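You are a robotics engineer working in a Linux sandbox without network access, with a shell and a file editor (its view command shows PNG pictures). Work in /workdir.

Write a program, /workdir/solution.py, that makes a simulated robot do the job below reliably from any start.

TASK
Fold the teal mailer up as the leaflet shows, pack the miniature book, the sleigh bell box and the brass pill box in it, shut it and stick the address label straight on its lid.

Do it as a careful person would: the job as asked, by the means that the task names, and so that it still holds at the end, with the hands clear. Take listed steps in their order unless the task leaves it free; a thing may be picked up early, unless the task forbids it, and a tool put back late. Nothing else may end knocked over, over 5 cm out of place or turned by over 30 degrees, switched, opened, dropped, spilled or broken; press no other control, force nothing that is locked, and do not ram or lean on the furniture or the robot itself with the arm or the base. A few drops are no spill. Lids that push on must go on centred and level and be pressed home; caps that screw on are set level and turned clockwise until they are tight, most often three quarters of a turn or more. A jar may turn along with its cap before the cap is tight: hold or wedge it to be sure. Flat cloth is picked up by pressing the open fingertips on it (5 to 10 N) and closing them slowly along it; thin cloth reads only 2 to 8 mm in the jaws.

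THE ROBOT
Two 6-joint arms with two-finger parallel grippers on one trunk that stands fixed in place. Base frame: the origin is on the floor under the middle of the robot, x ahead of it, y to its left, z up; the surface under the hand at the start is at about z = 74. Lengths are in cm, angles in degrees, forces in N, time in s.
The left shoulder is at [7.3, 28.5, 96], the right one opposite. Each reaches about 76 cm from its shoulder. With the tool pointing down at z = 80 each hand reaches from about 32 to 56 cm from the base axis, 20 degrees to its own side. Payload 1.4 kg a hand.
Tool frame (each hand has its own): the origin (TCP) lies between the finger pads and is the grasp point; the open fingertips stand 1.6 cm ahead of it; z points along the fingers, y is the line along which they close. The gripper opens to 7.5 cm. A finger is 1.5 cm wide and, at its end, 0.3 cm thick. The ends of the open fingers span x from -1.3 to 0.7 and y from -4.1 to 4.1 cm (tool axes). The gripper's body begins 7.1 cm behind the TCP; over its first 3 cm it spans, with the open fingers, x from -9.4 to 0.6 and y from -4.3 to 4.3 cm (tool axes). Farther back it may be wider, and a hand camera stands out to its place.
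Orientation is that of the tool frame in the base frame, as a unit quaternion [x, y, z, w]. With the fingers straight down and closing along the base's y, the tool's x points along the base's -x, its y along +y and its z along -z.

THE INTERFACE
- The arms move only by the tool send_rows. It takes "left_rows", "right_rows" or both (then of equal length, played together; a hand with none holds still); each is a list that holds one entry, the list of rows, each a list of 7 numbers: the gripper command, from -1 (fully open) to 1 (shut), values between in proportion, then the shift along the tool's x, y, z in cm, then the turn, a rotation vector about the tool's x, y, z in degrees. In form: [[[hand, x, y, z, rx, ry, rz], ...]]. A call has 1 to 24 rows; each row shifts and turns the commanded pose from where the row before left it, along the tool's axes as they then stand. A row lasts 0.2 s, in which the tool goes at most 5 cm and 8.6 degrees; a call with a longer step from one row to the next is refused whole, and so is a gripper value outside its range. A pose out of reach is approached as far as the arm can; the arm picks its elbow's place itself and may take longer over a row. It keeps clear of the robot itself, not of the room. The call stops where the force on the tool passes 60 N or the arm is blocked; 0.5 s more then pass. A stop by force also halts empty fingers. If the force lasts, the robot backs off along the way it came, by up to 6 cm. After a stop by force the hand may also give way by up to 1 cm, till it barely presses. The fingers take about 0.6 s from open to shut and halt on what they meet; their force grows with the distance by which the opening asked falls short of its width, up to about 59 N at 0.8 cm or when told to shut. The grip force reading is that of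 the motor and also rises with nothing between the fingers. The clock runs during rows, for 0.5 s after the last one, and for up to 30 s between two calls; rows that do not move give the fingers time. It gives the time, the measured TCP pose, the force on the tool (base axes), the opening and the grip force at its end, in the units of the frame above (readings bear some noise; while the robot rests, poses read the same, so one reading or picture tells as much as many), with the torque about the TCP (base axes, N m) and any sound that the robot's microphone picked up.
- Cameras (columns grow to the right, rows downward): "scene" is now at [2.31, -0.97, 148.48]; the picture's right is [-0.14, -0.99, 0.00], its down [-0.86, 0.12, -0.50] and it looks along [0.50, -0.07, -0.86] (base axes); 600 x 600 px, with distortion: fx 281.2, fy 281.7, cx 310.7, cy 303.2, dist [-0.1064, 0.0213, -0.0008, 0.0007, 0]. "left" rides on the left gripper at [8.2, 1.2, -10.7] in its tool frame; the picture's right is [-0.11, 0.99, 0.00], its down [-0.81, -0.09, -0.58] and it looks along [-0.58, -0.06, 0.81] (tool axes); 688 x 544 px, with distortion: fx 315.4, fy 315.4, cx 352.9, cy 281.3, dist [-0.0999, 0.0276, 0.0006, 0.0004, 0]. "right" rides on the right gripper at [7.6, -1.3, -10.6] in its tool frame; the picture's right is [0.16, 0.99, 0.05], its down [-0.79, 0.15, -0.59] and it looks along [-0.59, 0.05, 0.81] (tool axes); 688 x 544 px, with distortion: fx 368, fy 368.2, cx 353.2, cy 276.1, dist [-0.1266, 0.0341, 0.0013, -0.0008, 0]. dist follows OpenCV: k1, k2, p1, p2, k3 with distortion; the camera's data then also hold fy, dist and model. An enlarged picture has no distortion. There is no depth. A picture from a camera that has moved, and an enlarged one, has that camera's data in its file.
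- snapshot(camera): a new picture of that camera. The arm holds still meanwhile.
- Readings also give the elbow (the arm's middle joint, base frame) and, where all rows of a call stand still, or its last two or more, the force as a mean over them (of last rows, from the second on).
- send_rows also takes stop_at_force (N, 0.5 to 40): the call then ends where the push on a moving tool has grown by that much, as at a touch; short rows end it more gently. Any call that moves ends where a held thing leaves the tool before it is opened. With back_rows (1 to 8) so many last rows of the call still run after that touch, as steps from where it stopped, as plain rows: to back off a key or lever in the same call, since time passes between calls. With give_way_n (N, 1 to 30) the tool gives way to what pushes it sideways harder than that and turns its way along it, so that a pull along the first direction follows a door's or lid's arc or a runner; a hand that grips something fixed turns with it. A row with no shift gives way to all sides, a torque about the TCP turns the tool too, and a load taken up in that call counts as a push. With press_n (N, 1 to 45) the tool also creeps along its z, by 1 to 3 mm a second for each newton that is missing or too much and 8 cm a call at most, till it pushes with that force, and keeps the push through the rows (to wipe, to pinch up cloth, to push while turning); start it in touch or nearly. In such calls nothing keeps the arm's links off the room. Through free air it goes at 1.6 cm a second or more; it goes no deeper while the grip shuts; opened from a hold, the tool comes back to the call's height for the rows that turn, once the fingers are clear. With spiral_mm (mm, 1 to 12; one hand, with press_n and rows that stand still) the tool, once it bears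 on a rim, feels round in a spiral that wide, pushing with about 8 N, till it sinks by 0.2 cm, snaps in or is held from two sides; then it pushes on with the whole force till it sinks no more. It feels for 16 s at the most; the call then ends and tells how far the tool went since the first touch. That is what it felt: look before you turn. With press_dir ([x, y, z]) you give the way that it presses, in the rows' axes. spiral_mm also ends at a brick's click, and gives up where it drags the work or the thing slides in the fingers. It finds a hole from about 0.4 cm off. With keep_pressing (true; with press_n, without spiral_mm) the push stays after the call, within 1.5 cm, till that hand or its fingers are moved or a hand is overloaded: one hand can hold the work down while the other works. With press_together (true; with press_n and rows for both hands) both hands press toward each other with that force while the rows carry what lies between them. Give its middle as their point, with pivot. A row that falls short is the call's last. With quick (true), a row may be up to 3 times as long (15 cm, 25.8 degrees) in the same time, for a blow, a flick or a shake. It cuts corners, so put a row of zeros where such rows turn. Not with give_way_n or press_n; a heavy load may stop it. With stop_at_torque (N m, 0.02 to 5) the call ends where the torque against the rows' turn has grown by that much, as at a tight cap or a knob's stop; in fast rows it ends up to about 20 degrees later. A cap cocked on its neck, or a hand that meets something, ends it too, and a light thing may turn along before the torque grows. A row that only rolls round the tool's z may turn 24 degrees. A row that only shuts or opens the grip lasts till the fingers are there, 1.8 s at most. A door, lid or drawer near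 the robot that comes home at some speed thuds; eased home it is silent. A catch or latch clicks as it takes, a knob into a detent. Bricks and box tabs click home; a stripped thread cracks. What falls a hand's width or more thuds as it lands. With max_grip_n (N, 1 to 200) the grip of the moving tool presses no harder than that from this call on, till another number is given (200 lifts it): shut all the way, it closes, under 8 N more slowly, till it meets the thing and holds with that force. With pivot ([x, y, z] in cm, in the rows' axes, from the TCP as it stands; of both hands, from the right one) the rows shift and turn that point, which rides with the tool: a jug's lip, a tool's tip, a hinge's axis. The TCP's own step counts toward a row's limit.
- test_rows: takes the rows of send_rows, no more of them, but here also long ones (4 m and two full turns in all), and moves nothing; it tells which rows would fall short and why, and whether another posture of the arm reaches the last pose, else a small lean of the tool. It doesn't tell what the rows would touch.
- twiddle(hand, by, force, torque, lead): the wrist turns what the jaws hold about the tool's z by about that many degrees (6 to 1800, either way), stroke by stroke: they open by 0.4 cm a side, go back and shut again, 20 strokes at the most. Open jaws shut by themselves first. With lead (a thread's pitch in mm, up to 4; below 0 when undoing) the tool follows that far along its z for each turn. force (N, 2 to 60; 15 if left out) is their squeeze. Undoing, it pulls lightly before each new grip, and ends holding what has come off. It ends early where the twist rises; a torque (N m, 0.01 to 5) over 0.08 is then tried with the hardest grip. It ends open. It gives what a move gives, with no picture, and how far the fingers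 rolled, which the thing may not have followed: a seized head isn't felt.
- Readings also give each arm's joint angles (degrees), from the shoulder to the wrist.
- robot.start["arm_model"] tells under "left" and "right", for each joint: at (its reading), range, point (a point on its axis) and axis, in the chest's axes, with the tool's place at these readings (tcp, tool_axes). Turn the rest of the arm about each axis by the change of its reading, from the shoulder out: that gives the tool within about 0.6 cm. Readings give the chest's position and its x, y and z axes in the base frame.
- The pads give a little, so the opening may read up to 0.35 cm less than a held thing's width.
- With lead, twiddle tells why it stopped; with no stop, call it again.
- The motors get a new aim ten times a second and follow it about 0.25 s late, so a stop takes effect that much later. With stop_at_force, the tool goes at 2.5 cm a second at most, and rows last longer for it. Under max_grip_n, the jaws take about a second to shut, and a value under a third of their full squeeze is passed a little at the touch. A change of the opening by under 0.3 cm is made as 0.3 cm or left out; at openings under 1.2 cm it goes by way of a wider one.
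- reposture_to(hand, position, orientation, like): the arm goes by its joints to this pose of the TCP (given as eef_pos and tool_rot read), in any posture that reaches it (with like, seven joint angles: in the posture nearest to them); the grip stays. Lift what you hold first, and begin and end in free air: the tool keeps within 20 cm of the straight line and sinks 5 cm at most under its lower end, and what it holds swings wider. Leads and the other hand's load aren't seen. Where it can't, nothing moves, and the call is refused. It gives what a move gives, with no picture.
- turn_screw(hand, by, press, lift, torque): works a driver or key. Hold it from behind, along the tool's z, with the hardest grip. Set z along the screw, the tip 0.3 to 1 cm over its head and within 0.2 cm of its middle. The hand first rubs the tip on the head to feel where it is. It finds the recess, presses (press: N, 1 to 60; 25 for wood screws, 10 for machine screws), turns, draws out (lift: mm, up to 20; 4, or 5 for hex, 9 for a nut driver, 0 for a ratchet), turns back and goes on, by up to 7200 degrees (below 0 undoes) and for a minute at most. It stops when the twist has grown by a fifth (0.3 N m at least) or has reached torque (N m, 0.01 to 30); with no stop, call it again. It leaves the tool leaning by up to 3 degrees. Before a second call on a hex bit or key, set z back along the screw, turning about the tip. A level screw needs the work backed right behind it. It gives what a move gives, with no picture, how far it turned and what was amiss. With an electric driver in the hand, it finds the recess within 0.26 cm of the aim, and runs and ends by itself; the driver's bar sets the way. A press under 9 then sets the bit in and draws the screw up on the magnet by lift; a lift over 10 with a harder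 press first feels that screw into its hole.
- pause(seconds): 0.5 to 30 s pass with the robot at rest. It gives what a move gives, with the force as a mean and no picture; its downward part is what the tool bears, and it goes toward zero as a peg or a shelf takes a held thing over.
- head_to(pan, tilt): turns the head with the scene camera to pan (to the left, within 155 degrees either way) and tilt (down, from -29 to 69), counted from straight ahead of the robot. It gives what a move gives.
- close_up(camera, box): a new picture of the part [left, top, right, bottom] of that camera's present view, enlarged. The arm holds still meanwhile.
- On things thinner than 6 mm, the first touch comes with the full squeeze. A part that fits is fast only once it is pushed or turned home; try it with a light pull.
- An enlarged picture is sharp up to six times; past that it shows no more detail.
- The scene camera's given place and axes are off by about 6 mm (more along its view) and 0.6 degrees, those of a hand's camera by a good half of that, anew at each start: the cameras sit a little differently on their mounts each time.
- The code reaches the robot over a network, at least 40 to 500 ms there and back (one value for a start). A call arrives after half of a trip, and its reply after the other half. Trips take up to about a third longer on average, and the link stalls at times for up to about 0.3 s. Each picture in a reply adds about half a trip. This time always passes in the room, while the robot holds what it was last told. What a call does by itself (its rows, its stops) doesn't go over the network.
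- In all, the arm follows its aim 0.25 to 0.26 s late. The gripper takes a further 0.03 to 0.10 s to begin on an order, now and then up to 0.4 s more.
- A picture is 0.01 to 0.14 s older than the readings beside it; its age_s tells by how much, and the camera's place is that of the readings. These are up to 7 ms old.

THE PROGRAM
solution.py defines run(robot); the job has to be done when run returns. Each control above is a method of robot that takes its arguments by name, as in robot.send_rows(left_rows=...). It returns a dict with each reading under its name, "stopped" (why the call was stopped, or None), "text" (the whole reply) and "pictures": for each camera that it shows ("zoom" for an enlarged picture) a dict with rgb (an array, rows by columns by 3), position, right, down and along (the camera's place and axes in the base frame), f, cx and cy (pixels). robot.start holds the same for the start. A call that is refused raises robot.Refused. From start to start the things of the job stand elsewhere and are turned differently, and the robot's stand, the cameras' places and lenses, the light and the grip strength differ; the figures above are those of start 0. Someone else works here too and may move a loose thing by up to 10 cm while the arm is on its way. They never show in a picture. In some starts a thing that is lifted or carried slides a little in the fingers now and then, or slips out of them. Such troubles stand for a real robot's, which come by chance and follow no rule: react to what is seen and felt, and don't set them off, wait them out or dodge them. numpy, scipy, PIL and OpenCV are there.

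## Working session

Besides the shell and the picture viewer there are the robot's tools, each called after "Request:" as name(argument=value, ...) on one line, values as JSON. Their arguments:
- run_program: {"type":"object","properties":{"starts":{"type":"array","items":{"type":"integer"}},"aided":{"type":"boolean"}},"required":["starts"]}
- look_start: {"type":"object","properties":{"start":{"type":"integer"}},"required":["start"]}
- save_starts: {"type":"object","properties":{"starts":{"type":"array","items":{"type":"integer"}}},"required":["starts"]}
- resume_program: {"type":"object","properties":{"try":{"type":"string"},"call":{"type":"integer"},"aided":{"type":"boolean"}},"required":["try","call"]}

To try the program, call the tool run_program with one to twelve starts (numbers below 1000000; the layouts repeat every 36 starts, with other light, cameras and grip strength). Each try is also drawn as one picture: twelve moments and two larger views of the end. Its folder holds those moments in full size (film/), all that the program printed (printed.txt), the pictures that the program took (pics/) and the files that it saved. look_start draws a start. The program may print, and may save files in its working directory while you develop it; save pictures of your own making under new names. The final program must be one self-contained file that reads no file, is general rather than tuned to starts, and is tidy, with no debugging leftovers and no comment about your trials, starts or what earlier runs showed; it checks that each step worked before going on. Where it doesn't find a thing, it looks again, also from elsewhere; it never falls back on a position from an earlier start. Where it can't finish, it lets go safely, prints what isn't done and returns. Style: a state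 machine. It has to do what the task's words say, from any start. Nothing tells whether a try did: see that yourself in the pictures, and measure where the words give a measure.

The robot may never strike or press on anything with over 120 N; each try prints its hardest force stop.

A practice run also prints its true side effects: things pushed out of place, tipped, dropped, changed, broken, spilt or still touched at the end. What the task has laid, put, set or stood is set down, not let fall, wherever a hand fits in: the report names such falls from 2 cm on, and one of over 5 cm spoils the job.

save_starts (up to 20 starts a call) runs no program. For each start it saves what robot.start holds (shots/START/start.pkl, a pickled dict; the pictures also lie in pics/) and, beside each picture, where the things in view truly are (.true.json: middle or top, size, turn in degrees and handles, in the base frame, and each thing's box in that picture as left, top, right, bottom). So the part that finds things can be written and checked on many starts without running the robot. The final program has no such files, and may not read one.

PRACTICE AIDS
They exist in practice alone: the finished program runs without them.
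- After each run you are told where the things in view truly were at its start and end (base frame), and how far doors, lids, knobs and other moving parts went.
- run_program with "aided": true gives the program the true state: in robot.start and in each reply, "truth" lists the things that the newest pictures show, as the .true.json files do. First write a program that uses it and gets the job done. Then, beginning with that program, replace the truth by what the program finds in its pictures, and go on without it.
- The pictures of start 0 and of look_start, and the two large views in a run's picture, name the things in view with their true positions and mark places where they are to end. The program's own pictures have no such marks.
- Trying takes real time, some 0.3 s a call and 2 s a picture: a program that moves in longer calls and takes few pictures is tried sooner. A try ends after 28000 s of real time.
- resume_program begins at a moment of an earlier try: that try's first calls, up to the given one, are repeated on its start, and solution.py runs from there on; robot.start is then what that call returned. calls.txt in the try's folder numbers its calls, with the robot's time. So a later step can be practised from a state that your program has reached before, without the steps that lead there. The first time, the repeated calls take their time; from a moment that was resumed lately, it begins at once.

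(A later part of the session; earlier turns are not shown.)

```bash
cd /workdir && cat src/c_model.py src/d_rig.py
```

```text
# The mailer's frame: x to its right, y toward the lid, z up from the table under its floor.
CARD = 0.3
HALF_LONG, HALF_WIDE, HIGH = 9.82, 5.9, 6.31
EAR_X, WING_X, ROLL = 9.49, 8.72, 0.67
LID_Y, TUCK_Y = 12.23, 23.66


def mirrored(points, sx=1, sy=1):
    return [(sx * x, sy * y) for x, y in points]


def cut_pattern():
    """Each panel's parent, a point on its crease, the way it extends, and its outline."""
    def across(points):
        return points + mirrored(points, sx=-1)[::-1]

    def along(points):
        return points + mirrored(points, sy=-1)[::-1]

    top, inner = HALF_LONG + HIGH, HALF_LONG + HIGH + ROLL
    ear = [(EAR_X, 6.3), (14.5, 6.3), (14.9, 6.7), (14.9, 10.4), (12.42, 11.76), (EAR_X, 11.93)]
    wing = [(WING_X, 12.47), (9.55, 12.6), (10.4, 12.97), (11.2, 13.55), (12.1, 14.45), (13.05, 15.7),
            (14.05, 17.27), (14.05, 21.1), (WING_X, 22.95)]
    panels = {
        "floor": (None, (0, 0), Y, across([(HALF_LONG, -HALF_WIDE), (HALF_LONG, HALF_WIDE)])),
        "front": ("floor", (0, -HALF_WIDE), -Y,
                  across([(0.3, -11.1), (0.85, -11.5), (1.05, -12.14), (EAR_X, -12.14), (EAR_X, -HALF_WIDE)])),
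        "back": ("floor", (0, HALF_WIDE), Y, across([(EAR_X, HALF_WIDE), (EAR_X, LID_Y)])),
        "lid": ("back", (0, LID_Y), Y, across([(WING_X, LID_Y), (WING_X, TUCK_Y)])),
        "tuck": ("lid", (0, TUCK_Y), Y,
                 across([(8.22, TUCK_Y), (8.22, 26.95), (8.04, 27.87), (7.52, 28.65), (6.74, 29.17), (5.82, 29.35)])),
    }
    for s in (-1, 1):
        panels["outer", s] = ("floor", (s * HALF_LONG, 0), s * X,
                              mirrored(along([(HALF_LONG, HALF_WIDE), (10.4, 6.05), (top, 6.05)]), s))
        panels["top", s] = (("outer", s), (s * top, 0), s * X, mirrored(along([(top, 5.63), (inner, 5.61)]), s))
        panels["inner", s] = (("top", s), (s * inner, 0), s * X, mirrored(along([(inner, 5.61), (22.8, 5.33)]), s))
        panels["front ear", s] = ("front", (s * EAR_X, 0), s * X, mirrored(ear, s, -1))
        panels["back ear", s] = ("back", (s * EAR_X, 0), s * X, mirrored(ear, s))
        panels["wing", s] = ("lid", (s * WING_X, 0), s * X, mirrored(wing, s))
    return panels


PANELS = cut_pattern()
SLOTS = [mirrored([(8.88, 1.86), (9.36, 1.86), (9.36, 4.33), (8.88, 4.33)], sx, sy)
         for sx in (-1, 1) for sy in (-1, 1)]


def folded(angles):
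    """For each panel, the motion that takes it from the flat blank to its folded place."""
    places = {}
    for name, (parent, crease, outward, _) in PANELS.items():
        places[name] = np.eye(4) if parent is None else places[parent] @ about(
            np.array([*crease, CARD / 2]), (outward[1], -outward[0], 0), angles.get(name, 0.0))
    return places


class Picture:
    """A picture with its camera's lens and pose."""

    def __init__(self, data):
        self.rgb = np.asarray(data["rgb"])
        axes = Rotation.from_matrix(np.array([data["right"], data["down"], data["along"]]).T).as_matrix()
        self.T = pose(axes, data["position"])
        self.focal = np.array([data["f"], data.get("fy", data["f"])])
        self.centre = np.array([data["cx"], data["cy"]])
        self.dist = np.array(data.get("dist", np.zeros(5)), float)
        self.hidden = np.zeros(self.rgb.shape[:2], np.uint8)

    def hide(self, solids):
        """Marks the pixels that convex solids cover, each given by its corners."""
        for corners in solids:
            local = apply(inv(self.T), corners)
            local = local[local[:, 2] > 0.2 * np.linalg.norm(local, axis=1)]
            if len(local) > 2:
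                cv2.fillConvexPoly(self.hidden, cv2.convexHull(self.pixels(local).astype(np.int32)), 1)

    def pixels(self, points):
        """Pixels of points that are given in the camera's own frame."""
        depth = np.maximum(points[..., 2], 0.05)
        x, y = points[..., 0] / depth, points[..., 1] / depth
        k1, k2, p1, p2, _ = self.dist
        r = np.minimum(x * x + y * y, 4.0)
        gain = 1 + k1 * r + k2 * r * r
        bent = np.stack([x * gain + 2 * p1 * x * y + p2 * (r + 2 * x * x),
                         y * gain + 2 * p2 * x * y + p1 * (r + 2 * y * y)], -1)
        return np.clip(bent * self.focal + self.centre, -2e4, 2e4)

    def project(self, points):
        return self.pixels(apply(inv(self.T), points))

    def rays(self, pixels):
        flat = (np.asarray(pixels, float).reshape(-1, 1, 2) - self.centre) / self.focal
        flat = cv2.undistortPoints(flat, np.eye(3), self.dist).reshape(-1, 2)
        return np.c_[flat, np.ones(len(flat))] @ self.T[:3, :3].T

    def on_level(self, pixels, z):
        rays = self.rays(pixels)
        return self.T[:3, 3] + rays * ((z - self.T[2, 3]) / rays[:, 2:])

    def shows(self, pixels, margin=2):
        size = np.array(self.rgb.shape[1::-1])
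        cells = np.clip(np.round(pixels), 0, size - 1).astype(int)
        return (((pixels >= margin) & (pixels <= size - 1 - margin)).all(-1)
                & (self.hidden[cells[..., 1], cells[..., 0]] == 0))


def sample(image, pixels):
    pixels = pixels.astype(np.float32)
    return cv2.remap(image, pixels[..., 0], pixels[..., 1], cv2.INTER_LINEAR, borderMode=cv2.BORDER_REPLICATE)


class Trouble(Exception):
    """A step of the job cannot be carried out."""


OPEN = 7.5
FRICTION_LAG = np.array([0.14, 0.33, 0.27, 0.2, 0.3, 0.3])
JOINT_STIFFNESS = np.array([78.0, 78.0, 78.0, 11.0, 11.0, 11.0])
TIP = np.array([0.1, 0.0, 1.6])
MID_POSTURE = np.array([0.0, 30.0, 100.0, 35.0, 0.0, 0.0])
# Spreads of an arm's errors: joint zeros, gains and bends, swivel play, link lengths, base, camera aim.
ARM_SPREAD = np.repeat([2.5, 0.25, 0.2, 0.15, 0.23, 0.9, 0.8, 0.3], [6, 6, 6, 1, 4, 3, 3, 3])


def twist(x, centre=np.zeros(3)):
    return pose(p=x[:3]) @ about(centre, x[3:], 1.0)


def block(xs, ys, zs):
    return np.array(list(product(xs, ys, zs)), float)


def between(A, B, share):
    return pose(A[:3, :3] @ turn(rotvec(inv(A) @ B), share), A[:3, 3] + share * (B[:3, 3] - A[:3, 3]))


def apart(A, B):
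    return np.linalg.norm(A[:3, 3] - B[:3, 3]), np.linalg.norm(rotvec(inv(A) @ B))


# A hand's pose, its opening (None keeps it) and the force in newtons that its fingertips exert there.
Station = namedtuple("Station", "pose opening push", defaults=(None, (0.0, 0.0, 0.0)))


class Arm:
    """An arm's readings and command, and the calibration that links them to the hand's true pose."""

    def __init__(self, start, name):
        self.name, self.side = name, 1 if name == "right" else -1
        self.kinematics = Kinematics(start, name)
        self.read(start)
        self.command, self.grip = self.reading, self.opening
        self.given_mount = inv(self.reading) @ Picture(start["pictures"][name]).T
        self.camera_at = self.given_mount[:3, 3]
        self.errors, self.lead = np.zeros(len(ARM_SPREAD)), np.zeros(6)
        self.trim, self.sightings = np.zeros(3), []
        self.aim, self.push = self.pose(), np.zeros(3)

    def read(self, reply):
        self.reading = pose(Rotation.from_quat(reply[self.name + "_tool_rot"]).as_matrix(),
                            reply[self.name + "_eef_pos"])
        self.opening = reply[self.name + "_opening"]
        self.force = np.array(reply[self.name + "_contact_force"])

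    def mount(self):
        return pose(self.given_mount[:3, :3] @ turn(self.errors[29:], 1.0), self.camera_at)

    def model(self, q, play, slopes=False):
        """The true tool pose at these joint readings, and if asked how it changes with the errors."""
        e = self.errors
        swing = (q - MID_POSTURE - [35 * self.side, 0, 0, 0, 0, 0]) / [50, 50, 50, 50, 50, 80]
        T, points, axes = self.kinematics.chain(
            q + e[:6] + e[6:12] * swing + e[12:18] * swing ** 2 + np.eye(6)[0] * e[18] * play)
        links = np.diff(points[:5], axis=0) / self.kinematics.lengths[:, None]
        T = twist(e[23:29], points[0]) @ pose(p=e[19:23] @ links) @ T
        if not slopes:
            return T
        camera = T @ self.mount()
        joints = np.c_[np.radians(np.cross(axes, camera[:3, 3] - points)), axes]
        base = np.c_[np.radians(np.cross(np.eye(3), camera[:3, 3] - points[0])), np.eye(3)]
        return T, np.vstack([joints, joints * swing[:, None], joints * swing[:, None] ** 2, joints[0] * play,
                             np.c_[links, 0 * links], np.eye(6)[:3], base,
                             np.c_[np.zeros((3, 3)), camera[:3, :3].T]]).T

    def play(self):
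        return self.lead[0] / FRICTION_LAG[0]

    def at(self, q):
        return pose(p=self.trim) @ self.model(q, self.play())

    def pose(self):
        return self.at(self.kinematics.solve(self.reading)[0])

    def joints_for(self, T):
        """The joint readings at which the hand truly has this pose, and their spare range."""
        T = pose(p=-self.trim) @ T
        q, spare = self.kinematics.solve(T)
        for _ in range(3):
            q, spare = self.kinematics.solve(self.kinematics.chain(q + self.errors[:6])[0]
                                             @ inv(self.model(q, self.play())) @ T, self.errors[:6])
        return q, spare

    def give(self, q):
        """By how many degrees each joint yields to a newton at the fingertips, along each axis."""
        T, points, axes = self.kinematics.chain(q)
        return np.degrees(np.cross(axes, apply(T, TIP) - points) / 100 / JOINT_STIFFNESS[:, None])

    def pushing(self):
        """The force that the fingertips exert, from how far the joints lag behind their command."""
        q, wanted = (self.kinematics.solve(T)[0] for T in (self.reading, self.command))
        return np.linalg.lstsq(self.give(q), wanted - self.lead - q, rcond=None)[0]

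    def solids(self):
        """Convex hulls around the arm; the first five, the gripper, show in its own camera."""
        T, half = self.pose(), self.opening / 2
        parts = [block((-9.7, 0.9), (-4.6, 4.6), (-10.5, -6.8))]
        for s in (-1, 1):
            parts += [np.vstack([block((-0.6, 0.8), (half - 0.15, half + 0.45), (1.75,)),
                                 block((-6.5, 0.9), (half - 0.15, half + 2.2), (-4.4,))]) * [1, s, 1],
                      block((-9.6, 0.9), (half - 0.15, half + 2.4), (-7, -4.2)) * [1, s, 1]]
        parts += [block((-8, -1), (-3.5, 3.5), (-20, -10)),
                  np.vstack([block((-1, 0), (-1.2, 1.2), (-13, -10)),
                             self.camera_at + block((-2, 3), (-2.3, 2.3), (-3.5, 1))])]
        joints, cube = self.kinematics.chain(self.kinematics.solve(T)[0])[1], block(*[(-4, 4)] * 3)
        return [apply(T, part) for part in parts] + [np.vstack([a + cube, b + cube])
                                                     for a, b in zip(joints[1:4], joints[2:5])]

    def calibrate(self):
        """Fits the errors to the camera poses that were measured against the mailer."""
        for _ in range(5):
            H, g = np.diag(ARM_SPREAD ** -2.0), -self.errors / ARM_SPREAD ** 2
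            for q, play, seen, spread in self.sightings:
                T, J = self.model(q, play, slopes=True)
                camera = T @ self.mount()
                miss = np.r_[seen[:3, 3] - camera[:3, 3], rotvec(seen @ inv(camera))]
                weight = np.linalg.inv(spread + 0.08 ** 2 * np.eye(6))
                H, g = H + J.T @ weight @ J, g + J.T @ weight @ miss
            self.errors = self.errors + np.linalg.solve(H, g)


class Rig:
    """Moves the hands along paths of true poses and takes pictures."""

    def __init__(self, robot):
        self.robot = robot
        self.left, self.right = (Arm(robot.start, name) for name in HANDS)
        self.arms = {-1: self.left, 1: self.right}
        self.scene_mount = np.eye(4)
        self.heard = ""

    def take(self, reply):
        for arm in self.arms.values():
            arm.read(reply)
        self.heard += "".join(line for line in reply["text"].splitlines(True) if "sound" in line or "heard" in line)
        return reply

    def wait(self, seconds=0.5):
        self.take(self.robot.pause(seconds=seconds))

    def move(self, paths, speed=10.0, **options):
        """Leads hands through their stations or plain poses, all in step."""
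        tracks = {arm: [Station(arm.aim, arm.grip, arm.push)] for arm in paths}
        for stations in zip(*paths.values()):
            legs = {}
            for arm, station in zip(paths, stations):
                start, (T, opening, push) = tracks[arm][-1], station if isinstance(station, tuple) else Station(station)
                legs[arm] = (start, Station(T, start.opening if opening is None else opening, np.array(push, float)))
            rows = max(max(np.divide((*apart(a.pose, b.pose), np.linalg.norm(a.push - b.push)),
                                     (0.2 * speed, min(7.0, 2.5 + 0.5 * speed), 2.5))) for a, b in legs.values())
            rows = max(1, math.ceil(rows - 0.02))
            for arm, (a, b) in legs.items():
                tracks[arm] += [Station(between(a.pose, b.pose, share), a.opening + share * (b.opening - a.opening),
                                        a.push + share * (b.push - a.push)) for share in np.arange(1, rows + 1) / rows]
        return self.follow({arm: track[1:] for arm, track in tracks.items()}, options)

    def follow(self, tracks, options):
        joints = {arm: [arm.joints_for(T) for T, _, _ in [Station(arm.aim)] + track] for arm, track in tracks.items()}
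        for arm, postures in joints.items():
            worst = min(postures[1:], key=lambda posture: posture[1])
            if worst[1] < 0.5:
                raise Trouble(f"the {arm.name} hand cannot reach along its path (joints {worst[0].round()})")
        for first in range(0, len(next(iter(tracks.values()))), 24):
            rows = {}
            for arm, track in tracks.items():
                rows[arm.name + "_rows"] = [[self.row(arm, track[k], joints[arm][k][0], joints[arm][k + 1][0])
                                             for k in range(first, min(first + 24, len(track)))]]
            reply = self.take(self.robot.send_rows(**rows, **options))
            if reply["stopped"] or "out of reach" in reply["text"]:
                for arm in tracks:
                    arm.command, arm.aim, arm.push = arm.reading, arm.pose(), np.zeros(3)
                raise Trouble(f"a move was cut short ({reply['stopped']})")
        return reply

    @staticmethod
    def row(arm, station, before, after):
        """The row for one step; each joint's command leads by what friction and the push hold it back."""
        arm.aim, arm.grip, arm.push = station
        arm.lead = np.clip(arm.lead + after - before, -FRICTION_LAG, FRICTION_LAG)
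        command = arm.kinematics.chain(after + arm.lead + arm.give(after) @ arm.push)[0]
        step = inv(arm.command) @ command
        shift, spin = step[:3, 3], rotvec(step)
        share = 1 / max(1.0, np.linalg.norm(shift) / 4.9, np.linalg.norm(spin) / 8.5)
        arm.command = arm.command @ pose(turn(spin, share), shift * share)
        return [float(v) for v in (np.clip(1 - 2 * arm.grip / OPEN, -1, 1), *shift * share, *spin * share)]

    def picture(self, arm=None, box=None):
        """A picture from a hand's camera or the head's, with the camera's calibrated pose."""
        name = arm.name if arm else "scene"
        if box is None:
            picture = Picture(self.robot.snapshot(camera=name)["pictures"][name])
        else:
            picture = Picture(self.robot.close_up(camera=name, box=[int(v) for v in box])["pictures"]["zoom"])
        picture.arm = arm
        if arm:
            arm.reading = picture.T @ inv(arm.given_mount)
            picture.T = arm.pose() @ arm.mount()
        else:
            picture.T = picture.T @ self.scene_mount
        for other in self.arms.values():
            picture.hide(other.solids()[:5] if other is arm else other.solids())
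        return picture
```

```bash
cd /workdir && cat src/e_vision.py src/f_job.py
```

```text
NAMES = list(PANELS)
PATTERN_SCALE, PATTERN_CORNER = 20, np.array([-24.0, -13.0])


def pattern_map():
    """The flat blank as a raster that holds each spot's panel number."""
    raster = np.full((44 * PATTERN_SCALE, 48 * PATTERN_SCALE), -1, np.int16)
    for k, outline in [*enumerate(panel[3] for panel in PANELS.values()), *((-1, slot) for slot in SLOTS)]:
        cv2.fillPoly(raster, [np.round((outline - PATTERN_CORNER) * PATTERN_SCALE).astype(np.int32)], k)
    return raster


PATTERN = pattern_map()


def panel_at(points):
    cells = np.round((np.clip(points[..., :2], -99, 99) - PATTERN_CORNER) * PATTERN_SCALE).astype(int)
    return PATTERN[np.clip(cells[..., 1], 0, len(PATTERN) - 1), np.clip(cells[..., 0], 0, PATTERN.shape[1] - 1)]


def edge_samples():
    """Points along every panel's rim: place, outward direction, panel, and the panel beyond it or -1."""
    rows = []
    for k, outline, sense in ([(k, panel[3], 1) for k, panel in enumerate(PANELS.values())]
                              + [(0, slot, -1) for slot in SLOTS]):
        outline = np.array(outline, float)
        sense *= np.sign(cv2.contourArea(outline.astype(np.float32), True))
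        for a, b in zip(outline, np.roll(outline, -1, 0)):
            count = max(1, int(np.linalg.norm(b - a) / 0.45))
            outward = sense * unit([b[1] - a[1], a[0] - b[0]])
            rows += [[*(a + (b - a) * (i + 0.5) / count), CARD / 2, *outward, 0, k] for i in range(count)]
    rows = np.array(rows)
    return rows[:, :3], rows[:, 3:6], rows[:, 6].astype(int), panel_at(rows[:, :3] + 0.12 * rows[:, 3:6])


RIM, RIM_OUT, RIM_PANEL, RIM_BEYOND = edge_samples()


def carried_by(name):
    """Which panels turn along with this one."""
    def hangs_on(other):
        return other is not None and (other == name or hangs_on(PANELS[other][0]))
    return np.array([hangs_on(other) for other in NAMES])


def teal_of(picture):
    """How teal each pixel is: in grey levels, and as a share of its brightness."""
    if not hasattr(picture, "teal"):
        image = cv2.GaussianBlur(picture.rgb.astype(np.float32), (0, 0), 0.7)
        red, green, blue = image.transpose(2, 0, 1)
        level = (green + blue) / 2 - red
        share = (level - np.maximum(np.abs(green - blue) - 0.6 * level, 0)) / ((green + blue) / 2 + 8)
        picture.teal = np.dstack([level, share, red])
    return picture.teal


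class Mailer:
    """Where the mailer lies and how far each crease is folded."""

    def __init__(self, T):
        self.T, self.angles = T, {name: 0.0 for name in NAMES[1:]}

    def places(self, angles=None):
        return np.array([self.T @ place for place in folded({**self.angles, **(angles or {})}).values()])

    def place(self, name, angles=None):
        return self.T @ folded({**self.angles, **(angles or {})})[name]


def first_hit(places, eye, points):
    """The share of the way from the eye to each point at which a panel is met first."""
    nearest = np.full(len(points), np.inf)
    for k, place in enumerate(places):
        back = inv(place)
        start, ends = apply(back, eye), apply(back, points)
        for face in (0.0, CARD):
            share = (face - start[2]) / (ends[:, 2] - start[2] + 1e-9)
            hit = (panel_at(start + share[:, None] * (ends - start)) == k) & (share > 0)
            nearest = np.where(hit, np.minimum(nearest, share), nearest)
    return nearest


def visible_rim(picture, places, using=None):
    """The rim points at which teal should end in a picture: places, panels, pixels and normals.

    Teal ends at the mailer's outline, and on both sides of the brown stripe of a cut edge.
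    """
    def dot(a, b):
        return (a * b).sum(1, keepdims=True)

    def units(vectors):
        return vectors / (np.sqrt(dot(vectors, vectors)) + 1e-9)

    chosen = np.arange(len(RIM)) if using is None else np.flatnonzero(using[RIM_PANEL])
    eye, panel, cut = picture.T[:3, 3], RIM_PANEL[chosen], RIM_BEYOND[chosen, None] < 0
    R = places[panel, :3, :3]
    middles = np.einsum("nij,nj->ni", R, RIM[chosen]) + places[panel, :3, 3]
    outward, normal = np.einsum("nij,nj->ni", R, RIM_OUT[chosen]), R[:, :, 2]
    distance, view, tangent = np.linalg.norm(eye - middles, axis=1), units(eye - middles), np.cross(normal, outward)
    across, facing = units(np.cross(tangent, view)), dot(view, normal)
    striped = cut[:, 0] & (dot(view, outward)[:, 0] * CARD * picture.focal[0] / distance > 2.0)
    away, through = across * np.sign(dot(across, outward)), across * np.sign(dot(across, normal))
    kinds = [(~striped & (np.abs(facing[:, 0]) > 0.12), np.where(cut, np.sign(facing) * normal, away), away),
             (striped, -normal, through), (striped, normal, -through)]
    rows = np.concatenate([np.flatnonzero(mask) for mask, _, _ in kinds])
    points = middles[rows] + CARD / 2 * np.vstack([offset[mask] for mask, offset, _ in kinds])
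    across = np.vstack([way[mask] for mask, _, way in kinds])
    pixels = picture.project(points)
    normals = picture.project(points + 0.02 * across) - pixels
    along = units(picture.project(points + 0.02 * tangent[rows]) - pixels)
    normals = units(normals - along * dot(normals, along))
    beside = first_hit(places, eye, points + np.where(striped[rows, None], -0.2, 0.2) * across)
    keep = ((first_hit(places, eye, points) > 1 - 0.6 / distance[rows]) & (np.isfinite(beside) == striped[rows])
            & picture.shows(pixels, 4) & (-view[rows] @ picture.T[:3, 2] > 0.3))
    return points[keep], panel[rows][keep], pixels[keep], normals[keep]


def edge_profiles(picture, pixels, normals, reach):
    """Along each normal: the steps in pixels, how fast the teal drops, and how clearly it ends there."""
    steps = np.arange(-int(reach) - 4, int(reach) + 4.1, 0.5)
    spots = pixels[:, None] + steps[None, :, None] * normals[:, None]
    level, share, _ = sample(teal_of(picture), spots).transpose(2, 0, 1)
    inside = picture.shows(spots, 1)
    drop = level[:, 3:-7] - level[:, 7:-3]
    ends = ((share[:, :-10] > 0.2) & (level[:, 8:-2] < 0.62 * level[:, :-10]) & inside[:, :-10] & inside[:, 10:]
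            & (drop >= np.roll(drop, 1, 1)) & (drop >= np.roll(drop, -1, 1)))
    return steps[5:-5], drop, ends * drop / (np.abs(level[:, :-10]) + 10)


def find_edges(picture, pixels, normals, reach):
    """How far along each normal the teal ends, within a reach in pixels, and whether it does."""
    steps, drop, merit = edge_profiles(picture, pixels, normals, reach.max())
    merit = merit * (np.abs(steps) <= reach[:, None]) * np.exp(-0.5 * (steps / reach[:, None]) ** 2)
    rows, best = np.arange(len(pixels)), np.clip(merit.argmax(1), 1, len(steps) - 2)
    before, peak, after = (drop[rows, best + k] for k in (-1, 0, 1))
    nudge = 0.25 * (before - after) / np.minimum(before - 2 * peak + after, -1e-3)
    return steps[best] + np.clip(nudge, -0.5, 0.5), merit[rows, best] > 0.12


def edge_slopes(picture, points, pixels, normals):
    """By how many pixels each rim point moves along its normal for a cm along each axis."""
    return np.stack([((picture.project(points + 0.01 * e) - pixels) * normals).sum(1) * 100 for e in np.eye(3)], 1)


def search_place(mailer, picture, slide, using):
    """Slides and turns the mailer on the table to where most rim points of some panels meet an edge."""
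    points, _, pixels, normals = visible_rim(picture, mailer.places(), using)
    if len(points) < 20:
        return
    scale = picture.focal[0] / np.linalg.norm(mailer.T[:3, 3] - picture.T[:3, 3])
    steps, _, merit = edge_profiles(picture, pixels, normals, 2 * slide * scale)
    near = np.minimum(cv2.GaussianBlur(np.float32(merit > 0.12), (0, 1), 0.5 * scale) * 1.25 * scale, 1)
    slope = edge_slopes(picture, points, pixels, normals)
    J = np.c_[slope[:, :2], np.radians(np.cross(points - mailer.T[:3, 3], slope)[:, 2])]
    shifts = np.linspace(-slide, slide, 2 * math.ceil(slide / 0.3) + 1)
    moves = block(shifts, shifts, 4 * shifts)
    cells = np.clip(np.round((moves @ J.T - steps[0]) * 2), 0, len(steps) - 1).astype(int)
    votes = near[np.arange(len(points)), cells].sum(1) - 3 * ((moves / [1, 1, 4] / slide) ** 2).sum(1)
    x, y, yaw = moves[votes.argmax()]
    mailer.T = twist([x, y, 0, 0, 0, yaw], mailer.T[:3, 3]) @ mailer.T


def in_pixels(picture, points, length):
    return np.clip(length * picture.focal[0] / np.linalg.norm(points - picture.T[:3, 3], axis=1), 2.5, 70)


def fit_mailer(mailer, pictures, slide, creases, cameras, reaches, using=None):
    """Fits the model's rim to the pictures, changing the mailer and the pictures' camera poses.

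    slide, creases and cameras give how far the mailer's place (cm), its angles (degrees, by name) and each
    camera (cm, degrees) may be off; reaches are the search widths of the rounds, in cm. Returns for each
    panel how many rim points were expected and how many matched, and the covariance of the unknowns.
    """
    spread = np.r_[slide, slide, 5 * slide, list(creases.values()), np.repeat(np.ravel(cameras), 3)] + 1e-4
    total, first_camera = np.zeros(len(spread)), 3 + len(creases)
    for reach in reaches:
        places, blocks, misses, scales, panels = mailer.places(), [], [], [], []
        expected = np.zeros(len(NAMES))
        for k, picture in enumerate(pictures):
            points, panel, pixels, normals = visible_rim(picture, places, using)
            expected += np.bincount(panel, minlength=len(NAMES))
            if not len(points):
                continue
            width = in_pixels(picture, points, reach)
            miss, found = find_edges(picture, pixels, normals, width)
            slope = edge_slopes(picture, points, pixels, normals)

            def turning(centre):
                return np.radians(np.cross(points - centre, slope))

            J = np.zeros((len(points), len(spread)))
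            J[:, :2], J[:, 2] = slope[:, :2], turning(mailer.T[:3, 3])[:, 2]
            for j, name in enumerate(creases):
                _, crease, outward, _ = PANELS[name]
                place = places[NAMES.index(name)]
                axis = place[:3, :3] @ [outward[1], -outward[0], 0]
                J[:, 3 + j] = turning(apply(place, [*crease, CARD / 2])) @ axis * carried_by(name)[panel]
            J[:, first_camera + 6 * k:][:, :6] = -np.c_[slope, turning(picture.T[:3, 3])]
            blocks.append(J[found])
            misses.append(miss[found])
            scales.append(width[found] / 4)
            panels.append(panel[found])
        if not blocks:
            return expected, 0 * expected, np.diag(spread ** 2)
        J, miss, scale, panel = (np.concatenate(part) for part in (blocks, misses, scales, panels))
        step = np.zeros(len(spread))
        for widen in (3.0, 2.0, 1.4, 1.0, 1.0, 1.0):
            weight = 0.3 / ((widen * scale) ** 2 + (miss - J @ step) ** 2)
            H = J.T @ (weight[:, None] * J) + np.diag(spread ** -2.0)
            step = np.linalg.solve(H, J.T @ (weight * miss) - total / spread ** 2)
        total += step
        mailer.T = twist([*step[:2], 0, 0, 0, step[2]], mailer.T[:3, 3]) @ mailer.T
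        for name, change in zip(creases, step[3:]):
            mailer.angles[name] += change
        for picture, change in zip(pictures, step[first_camera:].reshape(-1, 6)):
            picture.T = twist(change, picture.T[:3, 3]) @ picture.T
    matched = np.bincount(panel[np.abs(miss - J @ step) < 1.6 * scale], minlength=len(NAMES))
    return expected, matched, np.linalg.inv(H)


def agreement(places, pictures, using, reach):
    """How many rim points of some panels meet an edge in the pictures, less a share of those that do not."""
    total = 0.0
    for picture in pictures:
        points, _, pixels, normals = visible_rim(picture, places, using)
        if len(points):
            width = in_pixels(picture, points, reach)
            miss, found = find_edges(picture, pixels, normals, width)
            total += (found * (1 - 0.5 * (miss / width) ** 2) - 0.35).sum()
    return total


def track_mailer(mailer, pictures, slide, ranges):
    """Finds the mailer anew after it slid by up to so many cm and creases moved within (low, high) ranges."""
    cameras = [(0.15, 0.4) if picture.arm else (0.02, 0.02) for picture in pictures]

    def steady(unknown):
        return ~np.any([carried_by(name) for name in unknown] + [np.zeros(len(NAMES), bool)], axis=0)

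    for reach in (slide, slide / 3):
        search_place(mailer, pictures[0], reach, steady(ranges))
    fit_mailer(mailer, pictures, min(slide, 0.5), {}, cameras, (0.5, 0.3), steady(ranges))
    unknown = sorted(ranges, key=NAMES.index)
    for k, name in enumerate(unknown):
        using, (low, high) = carried_by(name) & steady(unknown[k + 1:]), ranges[name]
        mailer.angles[name] = max(np.arange(low, high + 1, 2.0 if using.sum() > 3 else 4.0),
                                  key=lambda angle: agreement(mailer.places({name: angle}), pictures, using, 0.35))
    loose = {name: 6.0 if name in ranges else 1.5 for name in NAMES[1:]}
    return fit_mailer(mailer, pictures, min(slide, 0.3), loose, cameras, (0.5, 0.3, 0.2, 0.2))[:2]


def table_grid(z, step=0.5):
    xs, ys = np.meshgrid(np.arange(0, 100, step), np.arange(-75, 75, step), indexing="ij")
    return np.dstack([xs, ys, np.full_like(xs, z)])


def search_blank(picture, table):
    """The flat blank's rough pose, and the share of it that shows as teal."""
    grid = table_grid(table)
    pixels = picture.project(grid)
    teal = ((sample(teal_of(picture), pixels)[..., 1] > 0.22) & picture.shows(pixels)).astype(np.float32)
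    spots = np.dstack(np.meshgrid(*[np.arange(-31, 31.1, 0.5)] * 2, indexing="ij"))
    best = (0.0, np.eye(4))
    for yaw in range(0, 360, 4):
        shape = (panel_at(spots @ turn(Z, yaw)[:2, :2]) >= 0).astype(np.float32)
        _, cover, _, (column, row) = cv2.minMaxLoc(
            cv2.filter2D(teal, -1, shape / shape.sum(), borderType=cv2.BORDER_CONSTANT))
        if cover > best[0]:
            best = (cover, pose(turn(Z, yaw), grid[row, column]))
    return best[::-1]


TIP_CORNER = np.array([0.62, 3.88, 1.6])


def sight_fingertips(arm, pictures):
    """The camera's place on the hand, from the open fingertips' dark outlines against the table."""
    lens, rays = pictures[0], []
    grey = np.percentile([picture.rgb[..., 1] for picture in pictures], 70, axis=0).astype(np.float32)
    for side in (-1, 1):
        corner = TIP_CORNER * [1, side, 1]
        tip, root = lens.pixels(apply(inv(arm.mount()), [corner, corner + [0.1, 0.1 * side, -1.6]]))
        along, steps = unit(root - tip), np.arange(-36, 36, 0.25)
        spots = tip + steps[:, None, None] * along + steps[None, :, None] * [along[1], -along[0]]
        patch = sample(grey, spots)
        dark = patch < (np.median(patch[:40]) + np.percentile(patch[-20:], 10)) / 2
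        _, parts = cv2.connectedComponents(dark.astype(np.uint8))
        finger = parts == np.bincount(parts[-1][dark[-1]], minlength=1).argmax()
        row = finger.any(1).argmax()
        if not 0 < row < len(steps) - 30:
            raise Trouble(f"the {arm.name} fingertips do not show in their camera")
        ray = lens.rays(spots[row, int(np.flatnonzero(finger[row + 6]).mean())])[0]
        rays.append(unit(arm.mount()[:3, :3] @ lens.T[:3, :3].T @ ray))
    depths = np.linalg.lstsq(np.c_[-rays[0], rays[1]], 2 * TIP_CORNER * Y, rcond=None)[0]
    return TIP_CORNER * [1, 0, 1] - depths @ rays / 2


def hand(lean=(0, 0), heading=0.0):
    """Fingers down with the gripper's bulge toward the heading, the top leaning by degrees toward (x, y)."""
    return turn([-lean[1], lean[0], 0], 1.0) @ turn(Z, heading) @ DOWN


def tip_at(point, R, spot=TIP):
    """The tool pose that puts a spot of the hand at a point."""
    return pose(R, point - R @ spot)


def polar(size, degrees):
    return size * np.array([math.cos(math.radians(degrees)), math.sin(math.radians(degrees))])


class Bench:
    """What the robot knows of its work, and the moves and looks that all steps share."""

    def __init__(self, robot):
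        self.rig = Rig(robot)
        self.arms = self.rig.arms
        self.mailer = None

    def swing(self, goals, speed=20.0):
        """Brings hands to their stations by turning each joint evenly."""
        ways, rows = {}, 1
        for arm, goal in goals.items():
            T, grip = goal[:2] if isinstance(goal, tuple) else (goal, arm.grip)
            start, (end, spare) = arm.joints_for(arm.aim)[0], arm.joints_for(T)
            if spare < 0.5:
                raise Trouble(f"the {arm.name} hand cannot reach its station (joints {end.round()})")
            ways[arm] = (start, end, grip)
            marks = [arm.at(q) for q in np.linspace(start, end, 6)]
            for A, B in zip(marks, marks[1:]):
                rows = max(rows, math.ceil(5 * max(np.divide(apart(A, B), (0.2 * speed, 7.6)))))
        self.rig.follow({arm: [Station(arm.at(q), grip, np.zeros(3)) for q in np.linspace(start, end, rows + 1)[1:]]
                         for arm, (start, end, grip) in ways.items()}, {})

    def rest(self, arm):
        return pose(hand((-15, 0)), (32, -36 * arm.side, 100))

    def overview(self):
        """An enlarged picture of the mailer from the head."""
        corners = np.vstack([apply(place, np.c_[PANELS[name][3], np.zeros(len(PANELS[name][3]))])
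                             for name, place in zip(NAMES, self.mailer.places())])
        pixels = self.scene.project(corners)
        middle, half = (pixels.min(0) + pixels.max(0)) / 2, np.ptp(pixels, axis=0).max() / 2 + 18
        return self.rig.picture(box=np.clip([*middle - half, *middle + half], 0, len(self.scene.rgb)))

    def look(self, ranges=(), slide=1.5, arms=()):
        """Measures the mailer's place and angles anew; ranges bound the creases that may have moved."""
        pictures = [self.overview(), *(self.rig.picture(arm) for arm in arms)]
        expected, matched = track_mailer(self.mailer, pictures, slide, dict(ranges))
        log('LOOK', self.mailer.T[:2, 3], round(rotvec(self.mailer.T)[2], 1), fmt(self.mailer.angles, 2.5), f'{matched.sum()}/{expected.sum():.0f}', *[f'{nm(n)}:{b}/{a:.0f}' for n, a, b in zip(NAMES, expected, matched) if a > 5 and b < .6 * a], '| true', truth_text())
        return matched.sum() / max(expected.sum(), 60)

    def find_blank(self):
        self.swing({arm: (self.rest(arm), OPEN) for arm in self.arms.values()})
        for pan, tilt in ((0, 62), (20, 55), (-20, 55)):
            self.rig.take(self.rig.robot.head_to(pan=pan, tilt=tilt))
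            self.scene = self.rig.picture()
            T, cover = search_blank(self.scene, 74.0)
            if cover > 0.55:
                break
        else:
            raise Trouble("the flat mailer is not to be seen")
        self.mailer = Mailer(T)
        view = self.overview()
        given = view.T
        fit_mailer(self.mailer, [view], 3.0, {}, [(1.5, 0.7)], (2.5, 1.5, 0.8, 0.4, 0.2))
        shift = pose(p=given[:3, 3] - view.T[:3, 3])
        self.mailer.T = shift @ self.mailer.T
        self.rig.scene_mount = inv(given) @ shift @ view.T
        self.scene.T = self.scene.T @ self.rig.scene_mount
        return "calibrate"

    def calibrate(self):
        """Looks at the blank from many poses with each hand and fits the arms' errors."""
        for arm in self.arms.values():
            s, pictures = arm.side, []
            middle = apply(self.mailer.T, (0, 5, 0))
            for (x, y, z), lean, heading in (((0, 0, 14), (-10, 5), 20), ((-6, 6, 10), (0, 0), -20),
                                             ((-9, 10, 8), (-20, 20), -50), ((6, 10, 7), (-5, -10), 0),
                                             ((12, 0, 12), (-25, 10), 30), ((3, -7, 6), (-10, 25), 60),
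                                             ((-5, -6, 10), (10, 20), 95), ((-12, 0, 6), (-25, 0), 120),
                                             ((-6, 8, 6), (15, 10), 80), ((-10, 3, 7), (0, 35), 10)):
                goal = pose(hand((lean[0], -s * lean[1]), s * heading), middle + [x, -s * y, z])
                self.swing({arm: (self.within_reach(arm, goal), OPEN)})
                self.rig.wait()
                picture = self.rig.picture(arm)
                pictures.append(picture)
                reaches = (4.0, 3.0, 2.0) * (len(arm.sightings) < 2) + (1.5, 0.8, 0.4, 0.2, 0.2)
                expected, matched, spread = fit_mailer(self.mailer, [picture], 0.0, {}, [(2.0, 5.0)], reaches)
                if matched.sum() > 90:
                    arm.sightings.append((arm.kinematics.solve(arm.reading)[0], arm.play(), picture.T, spread[3:, 3:]))
                    log(arm.name, int(expected.sum()), matched.sum(), 'miss', picture.T[:3, 3] - (arm.pose() @ arm.mount())[:3, 3])
                    arm.calibrate()
            if len(arm.sightings) < 5:
                raise Trouble(f"the {arm.name} hand's camera does not find the mailer")
            for _ in range(3):
                arm.camera_at = sight_fingertips(arm, pictures)
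                arm.calibrate()
            log(arm.camera_at - arm.given_mount[:3, 3], arm.errors)
            self.swing({arm: self.rest(arm)})
        return "try1"

    @staticmethod
    def within_reach(arm, T, spot=TIP, spare=6.0):
        """The pose, leaned toward the shoulder about a spot of the hand as far as the joints need."""
        point = apply(T, spot)
        axis = unit(np.cross(point - arm.kinematics.base, Z))
        options = [about(point, axis, lean) @ T for lean in range(0, 60, 2)]
        return next((option for option in options if arm.joints_for(option)[1] >= spare), T)
```

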